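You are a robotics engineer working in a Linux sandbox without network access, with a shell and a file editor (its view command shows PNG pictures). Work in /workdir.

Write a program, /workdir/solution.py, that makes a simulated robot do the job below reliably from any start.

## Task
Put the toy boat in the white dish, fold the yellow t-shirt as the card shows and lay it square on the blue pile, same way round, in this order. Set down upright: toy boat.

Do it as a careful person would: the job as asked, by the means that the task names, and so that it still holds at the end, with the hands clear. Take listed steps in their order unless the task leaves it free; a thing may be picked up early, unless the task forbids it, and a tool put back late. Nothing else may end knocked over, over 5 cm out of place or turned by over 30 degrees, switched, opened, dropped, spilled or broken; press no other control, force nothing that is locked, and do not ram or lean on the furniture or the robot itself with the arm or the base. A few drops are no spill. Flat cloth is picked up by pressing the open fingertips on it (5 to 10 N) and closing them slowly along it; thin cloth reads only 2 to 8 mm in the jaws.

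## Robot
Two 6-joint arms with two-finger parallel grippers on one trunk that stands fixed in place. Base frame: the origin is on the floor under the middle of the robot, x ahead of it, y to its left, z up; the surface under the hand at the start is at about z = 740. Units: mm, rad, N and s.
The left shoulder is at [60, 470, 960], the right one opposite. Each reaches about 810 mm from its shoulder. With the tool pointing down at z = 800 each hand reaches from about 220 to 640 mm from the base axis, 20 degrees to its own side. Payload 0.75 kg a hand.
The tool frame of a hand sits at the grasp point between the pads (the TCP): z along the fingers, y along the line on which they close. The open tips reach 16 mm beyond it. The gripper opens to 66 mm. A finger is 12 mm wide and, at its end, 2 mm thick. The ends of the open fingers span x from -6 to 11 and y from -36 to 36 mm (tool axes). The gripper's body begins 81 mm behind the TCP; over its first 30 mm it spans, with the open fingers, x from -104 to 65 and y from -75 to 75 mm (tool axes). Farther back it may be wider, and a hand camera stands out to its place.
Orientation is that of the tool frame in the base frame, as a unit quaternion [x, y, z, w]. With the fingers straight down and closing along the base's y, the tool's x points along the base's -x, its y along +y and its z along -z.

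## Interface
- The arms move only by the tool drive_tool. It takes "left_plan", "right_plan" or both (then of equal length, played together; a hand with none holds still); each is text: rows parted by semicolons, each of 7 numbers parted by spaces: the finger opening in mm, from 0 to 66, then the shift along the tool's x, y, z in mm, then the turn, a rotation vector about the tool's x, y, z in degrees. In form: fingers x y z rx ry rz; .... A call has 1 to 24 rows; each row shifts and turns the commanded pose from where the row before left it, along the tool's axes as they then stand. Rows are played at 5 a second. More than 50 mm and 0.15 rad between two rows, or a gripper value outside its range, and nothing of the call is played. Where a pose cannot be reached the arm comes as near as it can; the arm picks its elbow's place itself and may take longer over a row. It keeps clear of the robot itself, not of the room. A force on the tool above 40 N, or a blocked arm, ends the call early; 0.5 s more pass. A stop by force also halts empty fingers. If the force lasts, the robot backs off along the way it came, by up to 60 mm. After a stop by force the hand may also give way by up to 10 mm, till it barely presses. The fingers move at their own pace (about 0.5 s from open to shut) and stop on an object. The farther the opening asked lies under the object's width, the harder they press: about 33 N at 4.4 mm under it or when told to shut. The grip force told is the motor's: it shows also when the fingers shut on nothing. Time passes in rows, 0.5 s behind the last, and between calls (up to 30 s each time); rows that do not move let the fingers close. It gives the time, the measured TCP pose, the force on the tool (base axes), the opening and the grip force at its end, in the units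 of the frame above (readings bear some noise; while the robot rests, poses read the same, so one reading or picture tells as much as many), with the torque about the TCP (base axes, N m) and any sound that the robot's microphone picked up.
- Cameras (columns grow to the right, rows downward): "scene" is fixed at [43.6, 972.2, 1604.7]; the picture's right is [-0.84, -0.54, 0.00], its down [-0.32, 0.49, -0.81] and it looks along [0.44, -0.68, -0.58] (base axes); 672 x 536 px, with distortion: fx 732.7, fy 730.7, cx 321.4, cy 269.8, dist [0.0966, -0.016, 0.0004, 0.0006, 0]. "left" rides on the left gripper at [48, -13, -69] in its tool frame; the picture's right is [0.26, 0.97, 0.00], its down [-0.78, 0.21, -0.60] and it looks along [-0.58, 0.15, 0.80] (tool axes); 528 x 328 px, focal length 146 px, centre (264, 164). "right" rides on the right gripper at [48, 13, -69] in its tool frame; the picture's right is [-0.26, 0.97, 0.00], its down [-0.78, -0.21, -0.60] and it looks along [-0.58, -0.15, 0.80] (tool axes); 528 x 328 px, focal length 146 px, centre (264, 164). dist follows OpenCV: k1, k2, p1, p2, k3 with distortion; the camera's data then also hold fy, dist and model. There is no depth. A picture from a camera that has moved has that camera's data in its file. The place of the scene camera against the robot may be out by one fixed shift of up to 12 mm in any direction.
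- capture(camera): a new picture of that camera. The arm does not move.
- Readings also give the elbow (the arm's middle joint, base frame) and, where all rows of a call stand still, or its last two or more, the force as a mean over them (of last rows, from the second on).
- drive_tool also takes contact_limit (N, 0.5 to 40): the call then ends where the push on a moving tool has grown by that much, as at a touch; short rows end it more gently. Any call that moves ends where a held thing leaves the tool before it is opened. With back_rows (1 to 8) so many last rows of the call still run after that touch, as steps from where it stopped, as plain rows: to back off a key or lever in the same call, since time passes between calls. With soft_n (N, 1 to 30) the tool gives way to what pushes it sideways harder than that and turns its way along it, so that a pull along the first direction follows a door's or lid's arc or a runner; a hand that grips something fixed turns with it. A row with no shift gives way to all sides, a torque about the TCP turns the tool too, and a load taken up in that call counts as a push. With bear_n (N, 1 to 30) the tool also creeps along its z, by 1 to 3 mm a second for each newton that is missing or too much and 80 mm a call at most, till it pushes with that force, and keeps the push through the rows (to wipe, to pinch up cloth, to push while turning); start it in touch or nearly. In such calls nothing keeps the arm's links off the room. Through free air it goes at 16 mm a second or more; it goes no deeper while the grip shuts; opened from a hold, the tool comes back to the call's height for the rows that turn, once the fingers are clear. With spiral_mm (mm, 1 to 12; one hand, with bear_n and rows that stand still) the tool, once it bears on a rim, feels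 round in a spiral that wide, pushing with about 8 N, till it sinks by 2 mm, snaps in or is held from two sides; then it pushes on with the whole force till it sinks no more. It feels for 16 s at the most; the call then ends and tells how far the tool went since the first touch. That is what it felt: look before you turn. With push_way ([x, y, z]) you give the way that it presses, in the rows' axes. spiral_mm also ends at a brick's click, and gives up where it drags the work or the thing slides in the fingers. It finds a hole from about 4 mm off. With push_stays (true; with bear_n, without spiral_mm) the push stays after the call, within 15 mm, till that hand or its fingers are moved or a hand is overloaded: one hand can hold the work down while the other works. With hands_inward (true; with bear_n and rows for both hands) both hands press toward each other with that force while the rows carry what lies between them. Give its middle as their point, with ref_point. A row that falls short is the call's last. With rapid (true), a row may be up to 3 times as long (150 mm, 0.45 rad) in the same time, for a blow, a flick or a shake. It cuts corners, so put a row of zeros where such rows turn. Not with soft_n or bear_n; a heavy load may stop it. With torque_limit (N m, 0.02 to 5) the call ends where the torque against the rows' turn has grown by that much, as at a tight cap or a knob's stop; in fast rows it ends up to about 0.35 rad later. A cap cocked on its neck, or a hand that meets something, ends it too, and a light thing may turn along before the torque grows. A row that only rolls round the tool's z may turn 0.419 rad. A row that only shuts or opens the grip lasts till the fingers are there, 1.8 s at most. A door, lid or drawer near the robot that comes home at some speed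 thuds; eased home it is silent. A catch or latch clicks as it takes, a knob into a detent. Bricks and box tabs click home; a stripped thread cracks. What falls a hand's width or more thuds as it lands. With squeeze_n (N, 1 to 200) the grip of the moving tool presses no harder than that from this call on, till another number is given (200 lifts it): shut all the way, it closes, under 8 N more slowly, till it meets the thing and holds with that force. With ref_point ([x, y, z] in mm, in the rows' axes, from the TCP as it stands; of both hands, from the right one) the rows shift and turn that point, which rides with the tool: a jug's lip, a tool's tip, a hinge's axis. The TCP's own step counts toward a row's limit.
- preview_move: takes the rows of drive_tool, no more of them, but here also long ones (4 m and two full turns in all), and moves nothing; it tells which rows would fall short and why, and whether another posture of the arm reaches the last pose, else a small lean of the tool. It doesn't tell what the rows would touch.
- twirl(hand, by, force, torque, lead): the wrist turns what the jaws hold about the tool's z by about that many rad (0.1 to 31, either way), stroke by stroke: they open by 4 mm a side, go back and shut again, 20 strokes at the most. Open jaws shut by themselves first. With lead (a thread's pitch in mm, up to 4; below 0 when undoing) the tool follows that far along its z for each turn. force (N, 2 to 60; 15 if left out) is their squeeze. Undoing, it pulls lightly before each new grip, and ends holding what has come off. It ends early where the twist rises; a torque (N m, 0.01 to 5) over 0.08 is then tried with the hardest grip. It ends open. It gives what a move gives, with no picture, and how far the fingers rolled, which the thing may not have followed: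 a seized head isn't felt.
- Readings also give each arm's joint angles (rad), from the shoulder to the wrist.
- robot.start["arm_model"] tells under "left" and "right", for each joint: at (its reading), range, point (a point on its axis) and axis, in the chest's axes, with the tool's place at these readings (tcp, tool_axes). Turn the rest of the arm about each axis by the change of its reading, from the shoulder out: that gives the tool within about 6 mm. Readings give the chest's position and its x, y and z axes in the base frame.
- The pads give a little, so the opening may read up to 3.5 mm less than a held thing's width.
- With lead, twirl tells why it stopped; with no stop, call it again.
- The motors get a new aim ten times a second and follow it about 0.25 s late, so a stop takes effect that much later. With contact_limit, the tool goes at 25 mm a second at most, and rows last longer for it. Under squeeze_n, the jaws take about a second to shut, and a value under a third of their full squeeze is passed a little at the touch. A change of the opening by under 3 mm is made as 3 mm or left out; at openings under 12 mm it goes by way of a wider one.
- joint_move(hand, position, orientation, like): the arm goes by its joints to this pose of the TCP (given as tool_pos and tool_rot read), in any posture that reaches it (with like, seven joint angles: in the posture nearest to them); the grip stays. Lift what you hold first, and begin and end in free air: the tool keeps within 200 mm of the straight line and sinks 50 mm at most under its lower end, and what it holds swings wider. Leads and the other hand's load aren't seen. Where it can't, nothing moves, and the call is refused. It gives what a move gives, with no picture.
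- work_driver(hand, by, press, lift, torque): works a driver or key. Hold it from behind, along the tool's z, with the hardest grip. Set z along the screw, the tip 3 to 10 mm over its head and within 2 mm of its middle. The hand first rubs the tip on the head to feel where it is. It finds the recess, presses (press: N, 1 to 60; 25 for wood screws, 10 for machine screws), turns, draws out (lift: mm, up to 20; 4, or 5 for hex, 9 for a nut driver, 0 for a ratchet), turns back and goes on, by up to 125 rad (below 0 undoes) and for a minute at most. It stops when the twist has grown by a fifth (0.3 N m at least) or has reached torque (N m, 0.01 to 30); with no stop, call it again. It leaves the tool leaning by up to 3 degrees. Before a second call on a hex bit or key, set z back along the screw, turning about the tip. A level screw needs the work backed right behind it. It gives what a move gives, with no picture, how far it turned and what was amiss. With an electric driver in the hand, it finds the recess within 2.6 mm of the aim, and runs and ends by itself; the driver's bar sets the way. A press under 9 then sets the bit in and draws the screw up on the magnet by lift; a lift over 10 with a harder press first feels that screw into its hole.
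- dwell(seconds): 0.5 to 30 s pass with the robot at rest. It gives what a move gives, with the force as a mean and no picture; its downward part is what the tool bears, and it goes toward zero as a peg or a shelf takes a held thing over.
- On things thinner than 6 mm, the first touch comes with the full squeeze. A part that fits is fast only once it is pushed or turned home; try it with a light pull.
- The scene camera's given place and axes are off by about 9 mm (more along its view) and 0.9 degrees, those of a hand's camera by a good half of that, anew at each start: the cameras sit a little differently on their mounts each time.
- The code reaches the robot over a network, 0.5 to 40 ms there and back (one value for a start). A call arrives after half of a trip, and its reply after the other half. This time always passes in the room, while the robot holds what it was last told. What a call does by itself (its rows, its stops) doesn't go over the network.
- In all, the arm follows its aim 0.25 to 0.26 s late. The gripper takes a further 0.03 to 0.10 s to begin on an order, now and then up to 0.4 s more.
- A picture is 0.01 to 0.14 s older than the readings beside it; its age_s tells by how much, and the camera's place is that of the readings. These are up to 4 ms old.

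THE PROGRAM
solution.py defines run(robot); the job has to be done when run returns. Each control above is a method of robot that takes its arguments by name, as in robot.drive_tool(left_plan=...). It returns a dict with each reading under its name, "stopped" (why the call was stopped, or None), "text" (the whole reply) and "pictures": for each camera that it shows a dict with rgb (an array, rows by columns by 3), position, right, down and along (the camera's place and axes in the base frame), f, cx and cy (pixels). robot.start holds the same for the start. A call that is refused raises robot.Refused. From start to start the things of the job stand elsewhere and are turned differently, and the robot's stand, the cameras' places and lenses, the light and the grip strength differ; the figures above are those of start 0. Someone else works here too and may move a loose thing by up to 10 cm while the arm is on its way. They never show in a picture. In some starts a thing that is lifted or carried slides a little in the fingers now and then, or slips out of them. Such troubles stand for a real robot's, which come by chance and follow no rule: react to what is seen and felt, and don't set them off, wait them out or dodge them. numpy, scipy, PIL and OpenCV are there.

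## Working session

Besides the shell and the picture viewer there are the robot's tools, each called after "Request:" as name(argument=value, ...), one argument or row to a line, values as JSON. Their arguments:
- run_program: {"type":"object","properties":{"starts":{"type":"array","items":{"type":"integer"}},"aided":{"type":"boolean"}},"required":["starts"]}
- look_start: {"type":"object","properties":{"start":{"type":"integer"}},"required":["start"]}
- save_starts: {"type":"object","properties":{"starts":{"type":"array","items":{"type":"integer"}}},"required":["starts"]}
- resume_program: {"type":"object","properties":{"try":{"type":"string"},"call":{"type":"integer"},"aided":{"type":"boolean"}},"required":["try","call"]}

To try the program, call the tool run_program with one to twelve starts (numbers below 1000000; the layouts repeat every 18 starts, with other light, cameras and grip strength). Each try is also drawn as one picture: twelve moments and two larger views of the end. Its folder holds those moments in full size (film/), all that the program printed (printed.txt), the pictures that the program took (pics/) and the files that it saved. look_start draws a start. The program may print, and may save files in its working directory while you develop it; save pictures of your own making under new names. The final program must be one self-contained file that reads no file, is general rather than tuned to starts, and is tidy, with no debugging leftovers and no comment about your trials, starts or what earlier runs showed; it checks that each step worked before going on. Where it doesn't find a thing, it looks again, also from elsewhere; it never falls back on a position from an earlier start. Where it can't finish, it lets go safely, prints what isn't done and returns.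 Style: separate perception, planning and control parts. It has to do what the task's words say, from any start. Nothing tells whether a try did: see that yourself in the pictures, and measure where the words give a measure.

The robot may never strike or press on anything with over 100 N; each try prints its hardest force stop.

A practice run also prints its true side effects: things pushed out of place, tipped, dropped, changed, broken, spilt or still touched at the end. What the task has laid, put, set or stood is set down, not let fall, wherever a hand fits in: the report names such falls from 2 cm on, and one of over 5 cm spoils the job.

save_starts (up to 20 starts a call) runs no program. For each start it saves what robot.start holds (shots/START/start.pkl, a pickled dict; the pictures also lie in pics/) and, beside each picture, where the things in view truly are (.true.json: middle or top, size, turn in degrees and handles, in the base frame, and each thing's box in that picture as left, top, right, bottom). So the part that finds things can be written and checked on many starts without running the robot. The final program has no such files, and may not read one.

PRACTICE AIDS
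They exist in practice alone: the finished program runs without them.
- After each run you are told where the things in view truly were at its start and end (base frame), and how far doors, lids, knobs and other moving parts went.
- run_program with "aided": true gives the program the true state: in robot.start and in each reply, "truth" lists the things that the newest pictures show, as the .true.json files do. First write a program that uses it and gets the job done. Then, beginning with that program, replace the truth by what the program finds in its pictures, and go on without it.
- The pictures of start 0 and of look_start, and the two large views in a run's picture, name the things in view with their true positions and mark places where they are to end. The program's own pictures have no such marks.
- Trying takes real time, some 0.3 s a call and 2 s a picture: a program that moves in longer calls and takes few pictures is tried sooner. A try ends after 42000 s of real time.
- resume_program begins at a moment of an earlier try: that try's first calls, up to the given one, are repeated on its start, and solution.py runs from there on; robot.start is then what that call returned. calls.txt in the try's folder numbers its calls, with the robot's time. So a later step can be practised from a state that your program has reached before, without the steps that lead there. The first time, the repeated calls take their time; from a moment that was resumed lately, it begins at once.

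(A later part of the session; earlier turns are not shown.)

```bash
cd /workdir/dev; cat src/p40_see.py src/p45_find.py
```

```text
# ======================================================================================
# Perception: views from above
# ======================================================================================

def clear_of_fingers(shots):
    """The part of a hand camera's picture that its open fingers leave free."""
    stack = np.array([cv2.blur(shot.rgb, (3, 3)) for shot in shots]).astype(int)
    level = stack.max(axis=3)
    black = (level < 90) & (level - stack.min(axis=3) < 12 + level // 8)
    fingers = (black.mean(axis=0) > 0.7).astype(np.uint8)
    fingers[:70] = 0
    fingers = cv2.dilate(cv2.morphologyEx(fingers, cv2.MORPH_OPEN, np.ones((3, 3))), np.ones((11, 11)))
    return np.cumsum(fingers, axis=0) == 0


class Grid:
    """Square cells over a part of the table; rows run along x, columns along y."""

    def __init__(self, low, high, cell):
        self.low, self.cell = np.array(low, float), cell
        self.shape = tuple(np.ceil((np.array(high) - self.low) / cell).astype(int) + 1)
        self.xy = self.low + np.moveaxis(np.indices(self.shape), 0, -1) * cell

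    @classmethod
    def around(cls, centre, radius, cell):
        return cls(np.asarray(centre)[:2] - radius, np.asarray(centre)[:2] + radius, cell)

    def sample(self, values, points, outside=0.0):
        index = (np.asarray(points, float)[..., :2] - self.low) / self.cell
        flat = ndimage.map_coordinates(np.asarray(values, np.float32), index.reshape(-1, 2).T, order=1, cval=outside)
        return flat.reshape(index.shape[:-1])

    def fill(self, polygon):
        mask = np.zeros(self.shape, np.uint8)
        corners = np.round((np.asarray(polygon)[:, 1::-1] - self.low[::-1]) / self.cell * 16).astype(np.int32)
        return cv2.fillPoly(mask, [corners], 1, shift=4) > 0

    def depth(self, mask):
        """Distance to the mask's outline: positive inside it, negative outside."""
        inner, outer = (cv2.distanceTransform(m.astype(np.uint8), cv2.DIST_L2, 0) for m in (mask, ~mask))
        return np.clip((inner - outer + np.where(mask, -0.5, 0.5)) * self.cell, -2000, 2000)

    def disc(self, radius):
        size = 2 * int(round(radius / self.cell)) + 1
        return cv2.getStructuringElement(cv2.MORPH_ELLIPSE, (size, size))

    def opened(self, mask, radius):
        return cv2.morphologyEx(mask.astype(np.uint8), cv2.MORPH_OPEN, self.disc(radius)) > 0

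    def closed(self, mask, radius):
        return cv2.morphologyEx(mask.astype(np.uint8), cv2.MORPH_CLOSE, self.disc(radius)) > 0

    def area(self, mask):
        return mask.sum() * self.cell ** 2


def largest(mask):
    labels, count = ndimage.label(mask)
    return labels == 1 + np.bincount(labels.ravel())[1:].argmax() if count else mask


def flatten(shot, grid, z):
    """A picture laid onto the level plane at z, and how well it shows each cell (0: not at all)."""
    points = at_height(grid.xy, z)
    pixels = shot.project(points).astype(np.float32)
    picture = cv2.remap(shot.colour, pixels, None, cv2.INTER_CUBIC)
    seen = cv2.remap(shot.free, pixels, None, cv2.INTER_LINEAR)
    sight = shot.position - points
    steepness = np.maximum(sight[..., 2], 0) / norm(sight)
    return picture, (seen * steepness ** 4 * (300 / norm(sight)) ** 2).astype(np.float32)


def mosaic(shots, grid, z, sharpness=4):
    """The pictures merged on a level plane, each cell mostly from the one that shows it best."""
    total, weights = np.zeros(grid.shape + (3,)), np.zeros(grid.shape)
    for shot in shots:
        picture, quality = flatten(shot, grid, z)
        weight = quality.astype(float) ** sharpness
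        total += picture * weight[..., None]
        weights += weight
    return (total / np.maximum(weights, 1e-300)[..., None]).astype(np.float32), weights ** (1 / sharpness)


def table_colour(rgb, free):
    """The commonest bright and nearly neutral colour in a picture."""
    pixels = rgb[free].astype(float)[::7] + 1
    top = pixels.max(axis=1)
    pale = pixels[(top > 60) & (top - pixels.min(axis=1) < 0.3 * top)]
    return np.median(pale, axis=0) if len(pale) > 300 else None


class Eyes:
    """Takes calibrated pictures whose colours are scaled so that the table is near (1, 1, 1)."""

    def __init__(self, arms, shots, errors):
        self.arms, self.errors = arms, errors
        self.free, self.tint = {}, {}
        for hand in HANDS:
            own = [shot for shot in shots if shot.hand == hand]
            clear = clear_of_fingers(own)
            inside = cv2.distanceTransform(np.pad(clear, 1).astype(np.uint8), cv2.DIST_L2, 3)[1:-1, 1:-1]
            self.free[hand] = np.clip((inside - 2) / 14, 0, 1)
            colours = [table_colour(shot.rgb, clear) for shot in own]
            self.tint[hand] = np.median([c for c in colours if c is not None], axis=0)
        for shot in shots:
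            self.develop(shot)

    def develop(self, shot):
        shot.colour = (shot.rgb / self.tint[shot.hand]).astype(np.float32)
        level = shot.colour.max(axis=2)
        black = (level < 0.42) & (level - shot.colour.min(axis=2) < 0.06 + 0.15 * level)
        black = cv2.dilate(cv2.morphologyEx(black.astype(np.uint8), cv2.MORPH_OPEN, np.ones((5, 5))), np.ones((5, 5)))
        shot.free = self.free[shot.hand] * np.where(black, 0.05, 1).astype(np.float32)
        return shot.place(self.errors[shot.hand])

    def shoot(self, hand):
        return self.develop(self.arms.capture(hand))


# ======================================================================================
# Perception: the things on the table
# ======================================================================================

class Placed:
    """Converts between the table's axes and those of a thing with a `centre` and a `yaw`."""

    def local(self, points):
        return turned(np.asarray(points)[..., :2] - self.centre, -self.yaw)

    def world(self, points):
        return self.centre + turned(points, self.yaw)


class Frame(Placed, namedtuple("Frame", "centre yaw")):
    """Level axes."""


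class Box(Placed, namedtuple("Box", "centre yaw size")):
    """A level rectangle; its first side runs along `yaw`."""

    @classmethod
    def around(cls, points):
        centre, size, angle = cv2.minAreaRect(np.asarray(points, np.float32))
        box = cls(np.array(centre), np.radians(angle), np.array(size))
        return box if size[0] >= size[1] else cls(box.centre, box.yaw + np.pi / 2, box.size[::-1])

    def reversed(self):
        return self._replace(yaw=wrap(self.yaw + np.pi))

    def corners(self, margin=0.0):
        return self.world(np.array([[1, 1], [1, -1], [-1, -1], [-1, 1]]) * (self.size / 2 + margin))

    def distance(self, points):
        """Distance to the rectangle's outline, negative inside it."""
        beyond = np.abs(self.local(points)) - self.size / 2
        return norm(np.maximum(beyond, 0)) + np.minimum(beyond.max(axis=-1), 0)


class UprightBoat(Box):
    """The box of a boat whose deck and cabin show from above."""


def excess(picture, channel, over):
    """By which share of it one colour channel exceeds another."""
    return (picture[..., channel] - picture[..., over]) / (np.maximum(picture[..., channel], 0) + 0.05)


def is_red(picture):
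    return excess(picture, 0, 1) > 0.45


def is_blue(picture):
    return excess(picture, 2, 0) > 0.3


def is_yellow(picture):
    return (excess(picture, 1, 2) > 0.37) & ~is_red(picture)


def blobs(mask):
    labels, count = ndimage.label(mask)
    return [labels == label for label in range(1, count + 1)]


def hull(grid, mask):
    return cv2.convexHull(grid.xy[mask].astype(np.float32))[:, 0].astype(float)


ROOM = Grid((40, -860), (960, 700), 4.0)
BENCH = Grid((120, -620), (840, 580), 2.5)
DISH_SIZE, DISH_CORNER = np.array([121.0, 96.0]), 18.0
DECK_Z = TABLE_Z + 15
HULL_PLAN = [(-29.5, 12.5), (8, 13.5), (30, 2), (30, -2), (8, -13.5), (-29.5, -12.5)]
CABIN_PLAN = [(-22, 9.5), (3.5, 9.5), (3.5, -9.5), (-22, -9.5)]


def find_table(shots):
    """The outline of the table top."""
    picture, _ = mosaic(shots, ROOM, TABLE_Z)
    level = picture.max(axis=2)
    pale = (level > 0.55) & (level - picture.min(axis=2) < 0.16 * level)
    top = largest(ROOM.opened(pale | is_blue(picture) | is_yellow(picture), 24))
    return hull(ROOM, top) if top.any() else None


def find_card(points):
    """The ground that the leaning card stands on, from points on its printed face."""
    points = points[(points[:, 2] > TABLE_Z + 40) & (points[:, 2] < TABLE_Z + 280) & (norm(points[:, :2]) < 1200)]
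    if len(points) < 60:
        return None
    trios = points[np.random.default_rng(0).integers(len(points), size=(300, 3))]
    normals = np.cross(trios[:, 1] - trios[:, 0], trios[:, 2] - trios[:, 0])
    near = np.abs(((points[:, None] - trios[:, 0]) * unit(normals)).sum(axis=2)) < 8
    face = points[near[:, np.argmax(near.sum(axis=0) * (norm(normals) > 1))]]
    middle = face.mean(axis=0)
    normal = np.linalg.svd(face - middle, full_matrices=False)[2][2]
    normal *= np.sign(-normal[:2] @ middle[:2])
    back = -unit(normal[:2])
    foot = middle[:2] - back * (middle[2] - TABLE_Z) * normal[2] / norm(normal[:2])
    low, high = np.percentile((face[:, :2] - foot) @ left_of(back), [1, 99])
    return Box(foot + back * 85 + left_of(back) * (low + high) / 2, heading(back), np.array([170, high - low + 90]))


def find_pile(shots, z):
    """The top shirt of the blue pile; the box's yaw points to its collar."""
    rough = largest(ROOM.opened(is_blue(mosaic(shots, ROOM, z)[0]), 32))
    if ROOM.area(rough) < 15000:
        return None
    grid = Grid.around(ROOM.xy[rough].mean(axis=0), 210, 1.5)
    picture, _ = mosaic(shots, grid, z)
    blue = largest(grid.opened(is_blue(picture), 4))
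    lit = picture[..., 2] > 0.55 * np.median(picture[blue, 2])
    top = ndimage.binary_fill_holes(largest(grid.opened(blue & lit, 4)))
    pile = Box.around(grid.xy[top])
    along, across = np.moveaxis(pile.local(grid.xy), -1, 0)
    neckline = grid.fill(hull(grid, top)) & ~top & (np.abs(across) < pile.size[1] / 4)
    return pile if np.sign(along[neckline]).sum() > 0 else pile.reversed()


def whiteness(shots, grid):
    """How bright the table is at the height of the dish's rim, and where that is seen."""
    picture, quality = mosaic(shots, grid, TABLE_Z + 18)
    return cv2.GaussianBlur(picture.min(axis=2), None, 0.7), quality > 0


def along_sides(box, margin):
    """Points along each of a box's four sides, so far outside them."""
    corners = box.corners(margin)
    return np.linspace(corners, np.roll(corners, 1, axis=0), 14)[2:-2]


def find_dish(shots, grid, keep_out):
    """The place where the dish's outline best follows a sharp step from bright inside to darker outside."""
    white, seen = whiteness(shots, grid)
    fine, coarse = (cv2.GaussianBlur(np.log(np.maximum(white, 0.3)), None, blur / grid.cell) for blur in (1.5, 6.0))
    slope = np.array(np.gradient(fine - coarse, grid.cell)) * (grid.depth(seen & (white > 0.35)) > 4)
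    slope /= np.hypot(*slope) + 0.012
    allowed = np.all([thing.distance(grid.xy) > 30 for thing in keep_out], axis=0)
    stencil, best, best_match = Grid.around((0, 0), 80, grid.cell), None, 0.44
    for yaw, corner in itertools.product(np.radians(np.arange(0, 180, 4)), (DISH_CORNER, DISH_CORNER + 1.5)):
        outside = Box(np.zeros(2), yaw, DISH_SIZE - 2 * DISH_CORNER).distance(stencil.xy) - corner
        band = np.exp(-(outside / 2) ** 2)
        inward = -np.array(np.gradient(outside, grid.cell)) * band / band.sum()
        match = sum(cv2.filter2D(slope[k], -1, inward[k], borderType=cv2.BORDER_CONSTANT) for k in (0, 1)) * allowed
        if match.max() > best_match:
            best, best_match = Box(grid.xy.reshape(-1, 2)[match.argmax()], yaw, DISH_SIZE), match.max()
    DBG.match = best_match  #DBG
    return best


def rim_shows(shot, dish):
    """Whether the dish is still in its place, from a close picture that shows only part of it."""
    grid = Grid.around(dish.centre, 110, 1.0)
    white, seen = whiteness([shot], grid)
    across = np.array([along_sides(dish, margin) for margin in range(-14, 15, 2)])
    shown = (grid.sample(seen & (white > 0.35), across) > 0.99).all(axis=0)
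    profile = grid.sample(white, across[:, shown])
    steps = (profile[:-3] / profile[3:]).max(axis=0)
    print('rim', shown.sum(), np.round(np.percentile(steps, [10, 30, 50, 70]) * 100) if shown.any() else None)  #DBG
    return shown.sum() < 5 or np.median(steps) > 1.2


def boat_stencil(grid, yaw, slant):
    """Where an upright boat shows red at its deck's level; `slant` is how far a point seems to move for each mm up."""
    def outline(plan, rise):
        points = turned(plan, yaw)
        return grid.fill(cv2.convexHull(np.float32([*points, *(points + slant * rise)]))[:, 0])

    return np.float32(outline(HULL_PLAN, TABLE_Z - DECK_Z) & ~outline(CABIN_PLAN, 12))


def find_boat(shots, grid):
    """The boat, from a red blob of its size that isn't a print on the shirt; or None. Its yaw points to the bow."""
    picture, _ = mosaic(shots, grid, DECK_Z)
    hulls = []
    for blob in blobs(grid.closed(is_red(picture), 10)):
        if grid.area(blob) > 200:
            box = Box.around(grid.xy[blob])
            around = np.abs(box.distance(grid.xy) - 12) < 8
            if 25 < box.size[0] < 100 and 12 < box.size[1] < 60 and is_yellow(picture[around]).mean() < 0.5:
                hulls.append(box)
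    if not hulls:
        return None
    rough = max(hulls, key=lambda box: box.size.prod()).centre
    near, stencil = Grid.around(rough, 70, 1.0), Grid.around((0, 0), 42, 1.0)
    shot = max(shots, key=lambda shot: flatten(shot, near, DECK_Z)[1].mean())
    red, sight = np.float32(is_red(flatten(shot, near, DECK_Z)[0])), at_height(rough, DECK_Z) - shot.position
    yaws = np.radians(np.arange(-180, 180, 4))
    match = np.array([cv2.matchTemplate(red, boat_stencil(stencil, yaw, -sight[:2] / sight[2]), cv2.TM_CCORR_NORMED)
                      for yaw in yaws])
    turn, *cell = np.unravel_index(match.argmax(), match.shape)
    DBG.match = match.max()  #DBG
    hull_box = Box(near.xy[tuple(cell)] - stencil.low, yaws[turn], np.ptp(HULL_PLAN, axis=0))
    return UprightBoat(*hull_box) if match.max() > 0.75 else hull_box


def find_yellow(shots, room, z):
    """Where the yellow shirt lies, as a mask on the ROOM grid."""
    yellow = is_yellow(mosaic(shots, ROOM, z)[0]) & (room.card.distance(ROOM.xy) > 0)
    yellow &= ROOM.depth(ROOM.fill(room.table)) > -40
    return ndimage.binary_fill_holes(largest(ROOM.closed(ROOM.opened(yellow, 8), 8)))


Room = namedtuple("Room", "table card pile dish")


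def find_room(shots, points):
    """The things that the arms must keep clear of; None if one of them isn't found."""
    table, card, pile = find_table(shots), find_card(points), find_pile(shots, PILE_TOP)
    if table is None or card is None or pile is None:
        return None
    dish = find_dish(shots, BENCH, [card, pile])
    return dish and Room(table, card, pile, dish)
```

```bash
cd /workdir/dev; cat src/p47_shirt.py src/p50_plan.py
```

```text
# ======================================================================================
# Perception: the yellow shirt
# ======================================================================================
# The shirt's frame has its origin between the collar's tips; u runs to the hem, v to the left.

LENGTH, HALF_WIDTH, ARMPIT = 432.0, 158.0, 185.0
CLOTH = Grid((60, -620), (780, 520), 2.0)


def traced(corners, spacing=10.0):
    """Evenly spaced points along a polyline."""
    corners = np.asarray(corners, float)
    way = np.concatenate([[0], np.cumsum(norm(np.diff(corners, axis=0)))])
    at = np.linspace(0, way[-1], int(way[-1] / spacing) + 2)
    return np.column_stack([np.interp(at, way, corners[:, k]) for k in (0, 1)])


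def mirrored(points):
    return np.asarray(points, float) * [1, -1]


HALF_COLLAR = traced([(13, 0), (10, 25), (1, 49), (15, 65)], 5)
COLLAR = np.vstack([HALF_COLLAR, mirrored(HALF_COLLAR)])
SHOULDER_SEAM = traced([(20, 75), (30, 100), (42, 130)])
SIDE_SEAM = traced([(ARMPIT + 20, HALF_WIDTH), (LENGTH - 30, HALF_WIDTH)])
HEM = traced([(LENGTH, -130), (LENGTH, 130)])
FLAT_OUTLINE = np.vstack([COLLAR, SHOULDER_SEAM, mirrored(SHOULDER_SEAM), SIDE_SEAM, mirrored(SIDE_SEAM), HEM])


HEM_END = np.vstack([HEM, SIDE_SEAM[-12:], mirrored(SIDE_SEAM[-12:])])
HEM_PANEL = Grid((LENGTH - 130, -130), (LENGTH - 34, 130), 4.0).xy.reshape(-1, 2)

Grasp = namedtuple("Grasp", "point inward facing", defaults=(None,))


def hem_frame(left, right):
    """The frame of a shirt with the hem's corners at these points."""
    yaw = heading(left - right) - np.pi / 2
    return Frame((left + right) / 2 - LENGTH * direction(yaw), yaw)


def outline_of(mask):
    """Points round a mask on the CLOTH grid, 4 mm apart and anticlockwise, and the inward normal at each."""
    cells = max(cv2.findContours(mask.astype(np.uint8), cv2.RETR_EXTERNAL, cv2.CHAIN_APPROX_NONE)[0], key=len)
    ring = CLOTH.xy[cells[:, 0, 1], cells[:, 0, 0]]
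    ring = ndimage.gaussian_filter1d(traced(np.vstack([ring, ring[:1]]), 4.0)[:-1], 2.0, axis=0, mode="wrap")
    return ring, turned(unit(np.roll(ring, -2, axis=0) - np.roll(ring, 2, axis=0)), np.pi / 2)


def folded_box(mask, yaw):
    """The rectangle that the edges of a folded shirt follow, with its long sides about along `yaw`."""
    ring, inward = outline_of(CLOTH.fill(hull(CLOTH, CLOTH.opened(mask, 6))))
    for _ in range(3):
        askew = wrap(2 * (heading(inward.T) - yaw) + np.pi) / 2
        yaw += np.average(askew, weights=np.exp(-(askew / 0.3) ** 2))
    low, high = np.percentile(turned(ring, -yaw), [7, 93], axis=0)
    return Box(turned((low + high) / 2, yaw), yaw, high - low)


def blue_mask(shots, z):
    picture, quality = mosaic(shots, CLOTH, z)
    return CLOTH.opened(is_blue(picture) & (quality > 0), 2)


def yellow_mask(shots, z):
    picture, quality = mosaic(shots, CLOTH, z)
    return CLOTH.opened(is_yellow(picture) & (quality > 0), 2)


def find_collar(shots, pile, z):
    """The collar's middle on a shirt that lies on the pile, by the dark, arched seam round its front; or None."""
    grid = Grid.around(pile.world((60, 0)), 140, 1.5)
    picture, quality = mosaic(shots, grid, z)
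    shade, cloth = shade_of(picture), grid.depth(is_yellow(picture) & (quality > 0)) > 4
    if not cloth.any():
        return None
    groove = cv2.GaussianBlur(shade, None, 2.6) - cv2.GaussianBlur(shade, None, 1.0)
    groove = np.tanh(groove / (3 * np.median(np.abs(groove[cloth])) + 1e-6)) * cloth
    stencil, angles = Grid.around((0, 0), 90, grid.cell), np.linspace(-1.35, 1.35, 60)
    best, best_match = None, 0.5
    for turn, depth, half_width in itertools.product(np.arange(-0.24, 0.25, 0.06), range(34, 59, 6), range(48, 57, 4)):
        arch = turned(np.column_stack([depth * (1 - np.cos(angles)), half_width * np.sin(angles)]), pile.yaw + turn)
        line = np.exp(-(cKDTree(traced(arch, 1.0)).query(stencil.xy, distance_upper_bound=5)[0] / 1.5) ** 2)
        match = cv2.filter2D(groove, -1, line / line.sum(), borderType=cv2.BORDER_CONSTANT)
        if match.max() > best_match:
            best, best_match = grid.xy.reshape(-1, 2)[match.argmax()] + (arch[0] + arch[-1]) / 2, match.max()
    return best


def shade_of(picture):
    return np.log(np.maximum(picture[..., :2].mean(axis=2), 0.02))


def slopes(function):
    """The Jacobian of a function that is only smooth over whole millimetres."""
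    return lambda x: np.array([function(x + h) - function(x - h) for h in np.eye(len(x))]).T / 2


class Cloth:
    """The yellow shirt as seen from above. Its outline is what the pictures agree on at height z."""

    def __init__(self, shots, room, z):
        self.shots, self.z = shots, z  #DBG
        own = (room.card.distance(CLOTH.xy) > 0) & (room.dish.distance(CLOTH.xy) > -5)
        off_pile = room.pile.distance(CLOTH.xy) > 12
        votes, prints, weights = np.zeros((3,) + CLOTH.shape)
        for shot in shots:
            picture, quality = flatten(shot, CLOTH, z)
            yellow = CLOTH.opened(is_yellow(picture) & own & (quality > 0), 2)
            coloured = is_red(picture) & own | is_blue(picture) & off_pile
            printed = coloured & (CLOTH.depth(yellow) > -30) & (room.dish.distance(CLOTH.xy) > 0)
            shirt = CLOTH.closed(yellow | printed, 4)
            shirt |= (CLOTH.depth(CLOTH.depth(shirt) > -70) > 70) & (CLOTH.depth(CLOTH.opened(printed, 4)) > -80)
            votes += quality * ndimage.binary_fill_holes(shirt)
            prints += quality * printed
            weights += quality
        self.mask = ndimage.binary_fill_holes(largest(CLOTH.opened(votes > 0.72 * weights, 4)))
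        self.printed = CLOTH.area(self.mask & (prints > 0.4 * weights))
        self.depth_map = CLOTH.depth(self.mask)
        self.points = CLOTH.xy[self.mask]
        picture = mosaic(shots, CLOTH, z)[0]
        self.shade = shade_of(picture)
        self.emblem = CLOTH.xy[largest(is_red(picture) & own & (self.depth_map > -25) & (self.shade > -2.5))]
        if CLOTH.area(self.mask) < 8000:
            raise Mishap("the shirt is not where it was expected")

    def depth(self, points):
        return CLOTH.sample(self.depth_map, points, -500.0)

    def fit(self, outline, guess):
        """The frame near `guess` that lays the outline's points best onto the cloth's edge."""
        def misses(x):
            return self.depth(Frame(x[:2], x[2] / 200).world(outline))

        x = np.append(guess.centre, guess.yaw * 200)
        for scale in (25.0, 8.0, 3.0):
            x = least_squares(misses, x, loss="cauchy", f_scale=scale, jac=slopes(misses)).x
        return Frame(x[:2], x[2] / 200)

    def agreement(self, outline, frame, within=9.0):
        """The share of an outline that lies on the cloth's edge."""
        return np.mean(np.abs(self.depth(frame.world(outline))) < within)

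    def creasing(self, points):
        """How strongly folds show in the shading at these points; about 0.04 for smooth cloth."""
        relief = cv2.GaussianBlur(self.shade, None, 1.0) - cv2.GaussianBlur(self.shade, None, 4.0)
        return np.percentile(np.abs(CLOTH.sample(relief, points)), 97)

    def stitched_edge(self):
        """The longest stretch of the outline that has a hem's stitching beside it, as points."""
        ring, inward = outline_of(self.mask)
        shade = CLOTH.sample(self.shade, ring[:, None] + inward[:, None] * np.arange(1.0, 27.0)[:, None])
        line = np.minimum(shade[:, :-10], shade[:, 10:]) - shade[:, 5:-5]
        line = ndimage.median_filter(ndimage.uniform_filter1d(line, 5, axis=0, mode="wrap").max(axis=1), 9, mode="wrap")
        bend = np.abs(wrap(np.roll(heading(inward.T), 4) - np.roll(heading(inward.T), -4)))
        stitched = (line > 0.022) & (bend < 0.6)
        start = np.argmin(stitched)
        return np.roll(ring, -start, axis=0)[largest(np.roll(stitched, -start))]

    def tips(self, least=0.1):
        """The corners and lobes that stick out, as (tip, inward direction, sharpness)."""
        cover = cv2.filter2D(self.mask.astype(np.float32), -1, CLOTH.disc(44) / CLOTH.disc(44).sum())
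        rim = CLOTH.xy[self.mask & (self.depth_map < 3)]
        sharpness = 0.5 - CLOTH.sample(cover, rim)
        found = []
        for k in np.argsort(-sharpness):
            if sharpness[k] > least and all(norm(rim[k] - tip) > 55 for tip, _, _ in found):
                near = self.points[norm(self.points - rim[k]) < 44]
                found.append((rim[k], heading(near.mean(axis=0) - rim[k]), sharpness[k]))
        return found

    def fitted_hem(self):
        """The shirt's frame by the outline of a smooth hem and the side seams next to it, or None."""
        best, best_score = None, 0.85
        for (a, _, _), (b, _, _) in itertools.permutations(self.tips(), 2):
            if 1.6 * HALF_WIDTH < norm(a - b) < 2.2 * HALF_WIDTH:
                frame = hem_frame(a, b)
                score = np.mean(self.depth(frame.world(HEM_PANEL)) > 0) ** 2
                if score > 0.6:
                    frame = self.fit(HEM_END, frame)
                    score *= self.agreement(HEM_END, frame, 14.0) * min(0.06 / self.creasing(frame.world(HEM_PANEL)), 1)
                    if score > best_score:
                        best, best_score = frame, score
        return best

    def stitched_hem(self):
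        """The shirt's frame by stitching that runs from one corner to another, farther than on a cuff; or None."""
        stitches, tips = self.stitched_edge(), np.array([tip for tip, _, _ in self.tips()])
        if len(stitches) < 45 or len(tips) < 2:
            return None
        gaps = norm(tips[:, None] - stitches[[-1, 0]])
        left, right = tips[gaps.argmin(axis=0)]
        return hem_frame(left, right) if gaps.min(axis=0).max() < 90 and 215 < norm(left - right) < 345 else None

    def edge(self, frame, u, side):
        """How far the cloth reaches to one side of a frame's axis at u (side +1: left, -1: right)."""
        local = frame.local(self.points)
        return (side * local[np.abs(local[:, 0] - u) < 6, 1]).max(initial=0.0)

    def farthest(self, way, among=None, band=18.0):
        """A point just inside the cloth where it reaches out farthest in a direction."""
        points = self.points if among is None else self.points[among]
        reach = points @ unit(way)
        tip = points[np.argmax(reach)]
        return points[(reach > reach.max() - band) & (norm(points - tip) < 2.5 * band)].mean(axis=0)


# ======================================================================================
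# Planning: poses of the hands
# ======================================================================================

CAMERA_MOUNT = np.array([48.0, 0.0, -69.0])
DISH_FLOOR, DISH_RIM, BOAT_TOP, HEAP_HEIGHT = 5.0, 22.0, 41.0, 85.0


def least_lean(hand, pose_at, most=1.65):
    """The first of the poses pose_at(lean) that the arm reaches, or None."""
    for lean in np.arange(0.0, most, 0.02):
        pose = pose_at(lean)
        if within_span(hand, pose):
            return pose if reachable(hand, pose) else None
    return None


def headroom(pose, room):
    """How far the gripper's body stays above the table, the pile, the dish with the boat, and the leaning card."""
    points = body_points(pose)
    card_face = TABLE_Z + 3 * (room.card.local(points)[:, 0] + room.card.size[0] / 2)
    in_dish = room.dish.distance(points)
    floor = np.select([room.card.distance(points) < 0, room.pile.distance(points) < 8, in_dish < -15, in_dish < 8],
                      [card_face, PILE_TOP, TABLE_Z + BOAT_TOP, TABLE_Z + DISH_RIM], TABLE_Z)
    return (points[:, 2] - floor).min()


def finger_room(pose, room):
    """How far open fingertips on the table stay from the dish and the pile."""
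    tips = tip_of(pose) + np.outer([-25, 0, 25], pose.R[:, 1])
    return min(thing.distance(tips).min() for thing in (room.dish, room.pile)) - 9 if tips[1, 2] < PILE_TOP - 10 else np.inf


def pinch_choices(room, hand, grasp, z):
    """(cost, pose) with both fingertips level; cheap ones are upright and close along the wanted direction."""
    tip, toward, closing = at_height(grasp.point, z), azimuth(hand, grasp.point), grasp.inward
    yaws, leans = np.meshgrid(closing + np.radians(np.arange(0, 360, 15)), np.arange(-0.6, 0.95, 0.06))
    askew = np.abs(wrap(yaws - toward))
    cost = 0.6 * wrap(2 * (yaws + np.pi / 2 - closing)) ** 2 / 4 + leans ** 2 + 0.01 * askew
    if grasp.facing is not None:
        cost[np.abs(wrap(yaws - grasp.facing)) > 1.2] = np.inf
    setback = np.moveaxis(direction(yaws) * np.sin(leans), 0, -1) * (WRIST_TO_TCP + TCP_TO_TIP)
    cost[(norm(tip[:2] - SHOULDER[hand][:2] - setback) > WRIST_SPAN) | (askew > 2.1)] = np.inf
    choices = []
    for k in np.flatnonzero(np.isfinite(cost)):
        pose = tip_pose(tip, tool_axes(yaws.flat[k], leans.flat[k]))
        clear = min(headroom(pose, room), finger_room(pose, room)) if reachable(hand, pose) else 0.0
        if clear > 2:
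            choices.append((cost.flat[k] + 0.05 * max(16 - clear, 0), pose))
    return sorted(choices, key=lambda choice: choice[0])


def pinch_poses(room, grasps, z, holding={}):
    """Poses for one or two hands that pinch, clear of each other and of a hand that is holding; or None."""
    choices = {hand: pinch_choices(room, hand, grasp, z) for hand, grasp in grasps.items()}
    if len(grasps) + len(holding) > 1:
        choices = {hand: own[:40] + own[40::4] for hand, own in choices.items()}
    choices.update({hand: [(0.0, pose)] for hand, pose in holding.items()})
    for choice in sorted(itertools.product(*choices.values()), key=lambda pair: sum(c[0] for c in pair)):
        poses = [pose for _, pose in choice]
        if len(poses) == 1 or hand_gap(*poses) > 16:
            return dict(zip(grasps, poses))
    return None


def eased(room, grasps, way):
    """The grasps, each moved a little in a direction if that gives the hands much better poses."""
    def option(hand, by):
        grasp = grasps[hand]._replace(point=grasps[hand].point + direction(way) * by)
        return 0.015 * by + min((cost for cost, _ in pinch_choices(room, hand, grasp, TABLE_Z)[2:]), default=np.inf), grasp

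    pairs = itertools.product(*([option(hand, by) for by in range(0, 49, 12)] for hand in HANDS))
    ranked = [{"left": left, "right": right} for (_, left), (_, right) in sorted(pairs, key=lambda pair: pair[0][0] + pair[1][0])]
    return next((pair for pair in ranked[:12] if pinch_poses(room, pair, TABLE_Z)), ranked[0])


def off_the_things(room, grasp):
    """The grasp moved into the cloth as far as it takes for the fingers to miss the pile and the dish."""
    for inset in np.arange(0.0, 61.0, 5.0):
        point = inside(grasp, inset).point
        if room.pile.distance(point) > 36 and room.dish.distance(point) > 24 and point[0] > 212:
            return inside(grasp, inset)
    return None


def inside(grasp, inset, turn=0.0):
    return grasp._replace(point=grasp.point + direction(grasp.inward) * inset, inward=grasp.inward + turn)


def view_pose(hand, target, distance, yaw=None):
    """Has the hand's camera look at a point, or as little short of it as it can, from steeply above."""
    toward = azimuth(hand, target)

    def pose_at(lean, short):
        axes = tool_axes(toward if yaw is None else yaw, lean, toward)
        sight = axes @ unit([-0.07, 0.0, 1.0])
        return Pose(target - at_height(direction(toward) * short, 0) - sight * distance - axes @ CAMERA_MOUNT, axes)

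    for short in range(0, 200, 25):
        pose = least_lean(hand, lambda lean: pose_at(lean, short), 1.2) or made_reachable(hand, pose_at(0.3, short))
        if pose is not None:
            return pose
    raise OutOfReach("a place can't be looked at")


# ======================================================================================
# Planning: the boat
# ======================================================================================

NUDGE = 36.0
FOLDING_GROUND = [(200, -100), (450, 90), (570, 10), (650, -120), (680, -280), (400, -480), (200, -400)]

Berth = namedtuple("Berth", "centre z yaw cost")
Carry = namedtuple("Carry", "hand take stand opening")
Hold = namedtuple("Hold", "point height opening")
BY_HULL, BY_CABIN = Hold((-6.0, 0.0), 5.0, 52.0), Hold((-9.0, 0.0), 19.0, 36.0)


def boat_grip(hand, tip, yaw, pitch):
    """A pose that closes across a hull lying along `yaw`, rolled only as far as the reach demands."""
    side = yaw + np.copysign(np.pi / 2, wrap(azimuth(hand, tip) - yaw))
    roll_axis = np.array([np.sin(side), -np.cos(side), 0.0])
    return least_lean(hand, lambda roll: tip_pose(tip + UP * 20 * np.sin(roll),
                                                  from_rotvec(roll_axis * roll) @ tool_axes(yaw, pitch)), 0.6)


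def plan_boat_carry(hand, dish, boat, berths):
    """Poses to take the boat and to stand it in one of the berths, with the jaws as level as can be.

    Where the dish's wall leaves a finger no room beside the hull, the boat is taken by its cabin.
    """
    beside = boat.world([(u, v) for u in (-16, 4) for v in range(-36, 37, 4)])
    hold, height, opening = BY_CABIN if np.abs(dish.distance(beside) + 3).min() < 4 else BY_HULL
    ground = TABLE_Z + DISH_FLOOR * (dish.distance(boat.centre) < 0)
    best, best_cost = None, np.inf
    for flip, pitch in itertools.product((0, np.pi), np.arange(0.0, 0.8, 0.1)):
        take = boat_grip(hand, at_height(boat.world(hold), ground + height), boat.yaw + flip, pitch)
        if take is None or abs(wrap(boat.yaw + flip - azimuth(hand, boat.centre))) > 2.0:
            continue
        for berth, nod in itertools.product(berths, (0.0, -0.15, 0.15, -0.3, 0.3)):
            cost = take.R[2, 1] ** 2 + 0.1 * pitch ** 2 + nod ** 2 + berth.cost
            if cost < best_cost:
                tip = at_height(berth.centre + turned(hold, berth.yaw - flip), berth.z + height + 20 * abs(nod))
                stand = boat_grip(hand, tip, berth.yaw, pitch + nod)
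                if stand is not None and cost + stand.R[2, 1] ** 2 < best_cost:
                    best, best_cost = Carry(hand, take, stand, opening), cost + stand.R[2, 1] ** 2
    return best


def plan_boat(room, shirt, boat):
    """Straight into the dish if one hand can do that well, else first to where the other takes over."""
    nearest = nearest_hand(room.dish.centre)
    direct = plan_boat_carry(nearest, room.dish, boat, dish_berths(nearest, room.dish))
    if room.dish.distance(boat.centre) < 0 or direct is not None and abs(direct.take.R[2, 1]) < 0.2:
        return direct
    return plan_boat_carry(other(nearest), room.dish, boat, handover_berths(other(nearest), room, shirt, boat)) or direct


def dish_berths(hand, dish):
    return [Berth(dish.centre, TABLE_Z + DISH_FLOOR, azimuth(hand, dish.centre) + off, 0.02 * abs(off))
            for off in (0, -0.3, 0.3, -0.6, 0.6)]


def handover_berths(hand, room, shirt, boat):
    """Free spots on the table where the other hand can take the boat over and go on to the dish."""
    taker, spots = other(hand), ROOM.xy[::5, ::5].reshape(-1, 2)
    heap = ROOM.depth(shirt)
    free = np.minimum.reduce([room.dish.distance(spots), room.pile.distance(spots), -ROOM.sample(heap, spots),
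                              room.card.distance(spots) - 40, ROOM.sample(ROOM.depth(ROOM.fill(room.table)), spots)])
    reach = np.maximum(*(norm(spots - SHOULDER[h][:2]) for h in HANDS))
    over_heap = (ROOM.sample(heap, np.linspace(spots, room.dish.centre, 8)) > 0).mean(axis=0)
    way = norm(spots - boat.centre) + norm(spots - room.dish.centre)
    cost = (np.maximum(reach - 600, 0) + 6 * np.maximum(45 - free, 0) + 0.5 * way + 400 * over_heap) / 1000
    berths = []
    for index in np.argsort(cost)[:12]:
        spot = spots[index]
        lean = max(norm(spot - SHOULDER[taker][:2]) - 560, 0) / 220
        for yaw in np.radians(np.arange(-45, 46, 15)):
            roll = lean * np.sin(yaw - azimuth(taker, spot))
            berths.append(Berth(spot, TABLE_Z, yaw, cost[index] + roll ** 2))
    return berths


def plan_dish_nudge(room, shirt, boat):
    """How shut fingers slide a dish that is in the way of the folding a little aside: (hand, first, last); or None.

    They draw it by its far wall from inside, or else push the middle of a side.
    """
    ground, table, heap = (ROOM.depth(mask) for mask in (ROOM.fill(FOLDING_GROUND), ROOM.fill(room.table), shirt))

    def clearance(dish):
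        return -ROOM.sample(ground, along_sides(dish, 0)).max()

    def free(points):
        return min(*(thing.distance(points).min() for thing in (room.pile, room.card, boat)),
                   ROOM.sample(table, points).min() - 10, 10 - ROOM.sample(heap, points).max())

    dish, hand = room.dish, nearest_hand(room.dish.centre)
    best, best_score = None, clearance(dish) + 10 if clearance(dish) < 50 else np.inf
    for spoke, wall in itertools.product(np.mgrid[-1:2, -1:2].reshape(2, -1).T * (DISH_SIZE / 2 - DISH_CORNER), (1, -1)):
        way = turned(unit(spoke), dish.yaw)
        place, touch = dish._replace(centre=dish.centre + way * NUDGE), wall * (norm(spoke) + DISH_CORNER - 2) - 7
        tips = at_height(dish.centre + np.outer([touch - 20, touch + NUDGE + 6], way), TABLE_Z + 12)
        poses = [least_lean(hand, lambda lean: tip_pose(tip, tool_axes(azimuth(hand, tip), lean)), 0.75) for tip in tips]
        if (None in poses or wall < 0 and spoke.all() or free(tips) < 20 or norm(place.centre - SHOULDER[hand][:2]) > 730
                or free(along_sides(place, 0)) < min(free(along_sides(dish, 0)), 12)):
            continue
        if clearance(place) + wall > best_score:
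            best, best_score = (hand, *poses), clearance(place) + wall
    return best


def obstacle_heights(room, shirt):
    """How high a carried boat has to be over each cell of the ROOM grid."""
    heights = np.zeros(ROOM.shape)
    for near, height in ((room.dish.distance(ROOM.xy) < 55, DISH_RIM),
                         (room.pile.distance(ROOM.xy) < 55, PILE_TOP - TABLE_Z + 8),
                         (ROOM.depth(shirt) > -35, HEAP_HEIGHT)):
        heights[near] = np.maximum(heights[near], height)
    return heights


def low_route(start, end, heights):
    """Points from start to end, as (x, y, lift), that go round high things rather than over them."""
    best, best_cost = None, np.inf
    share = np.linspace(0, 1, int(norm(end - start) / 30) + 3)
    for bulge in np.arange(-120, 121, 15):
        points = start + np.outer(share, end - start) + np.outer(np.sin(np.pi * share), left_of(unit(end - start))) * bulge
        lift = ndimage.maximum_filter1d(ROOM.sample(heights, points), 3) + 16
        cost = lift.sum() + abs(bulge)
        if cost < best_cost:
            best, best_cost = np.column_stack([points, lift]), cost
    return best
```

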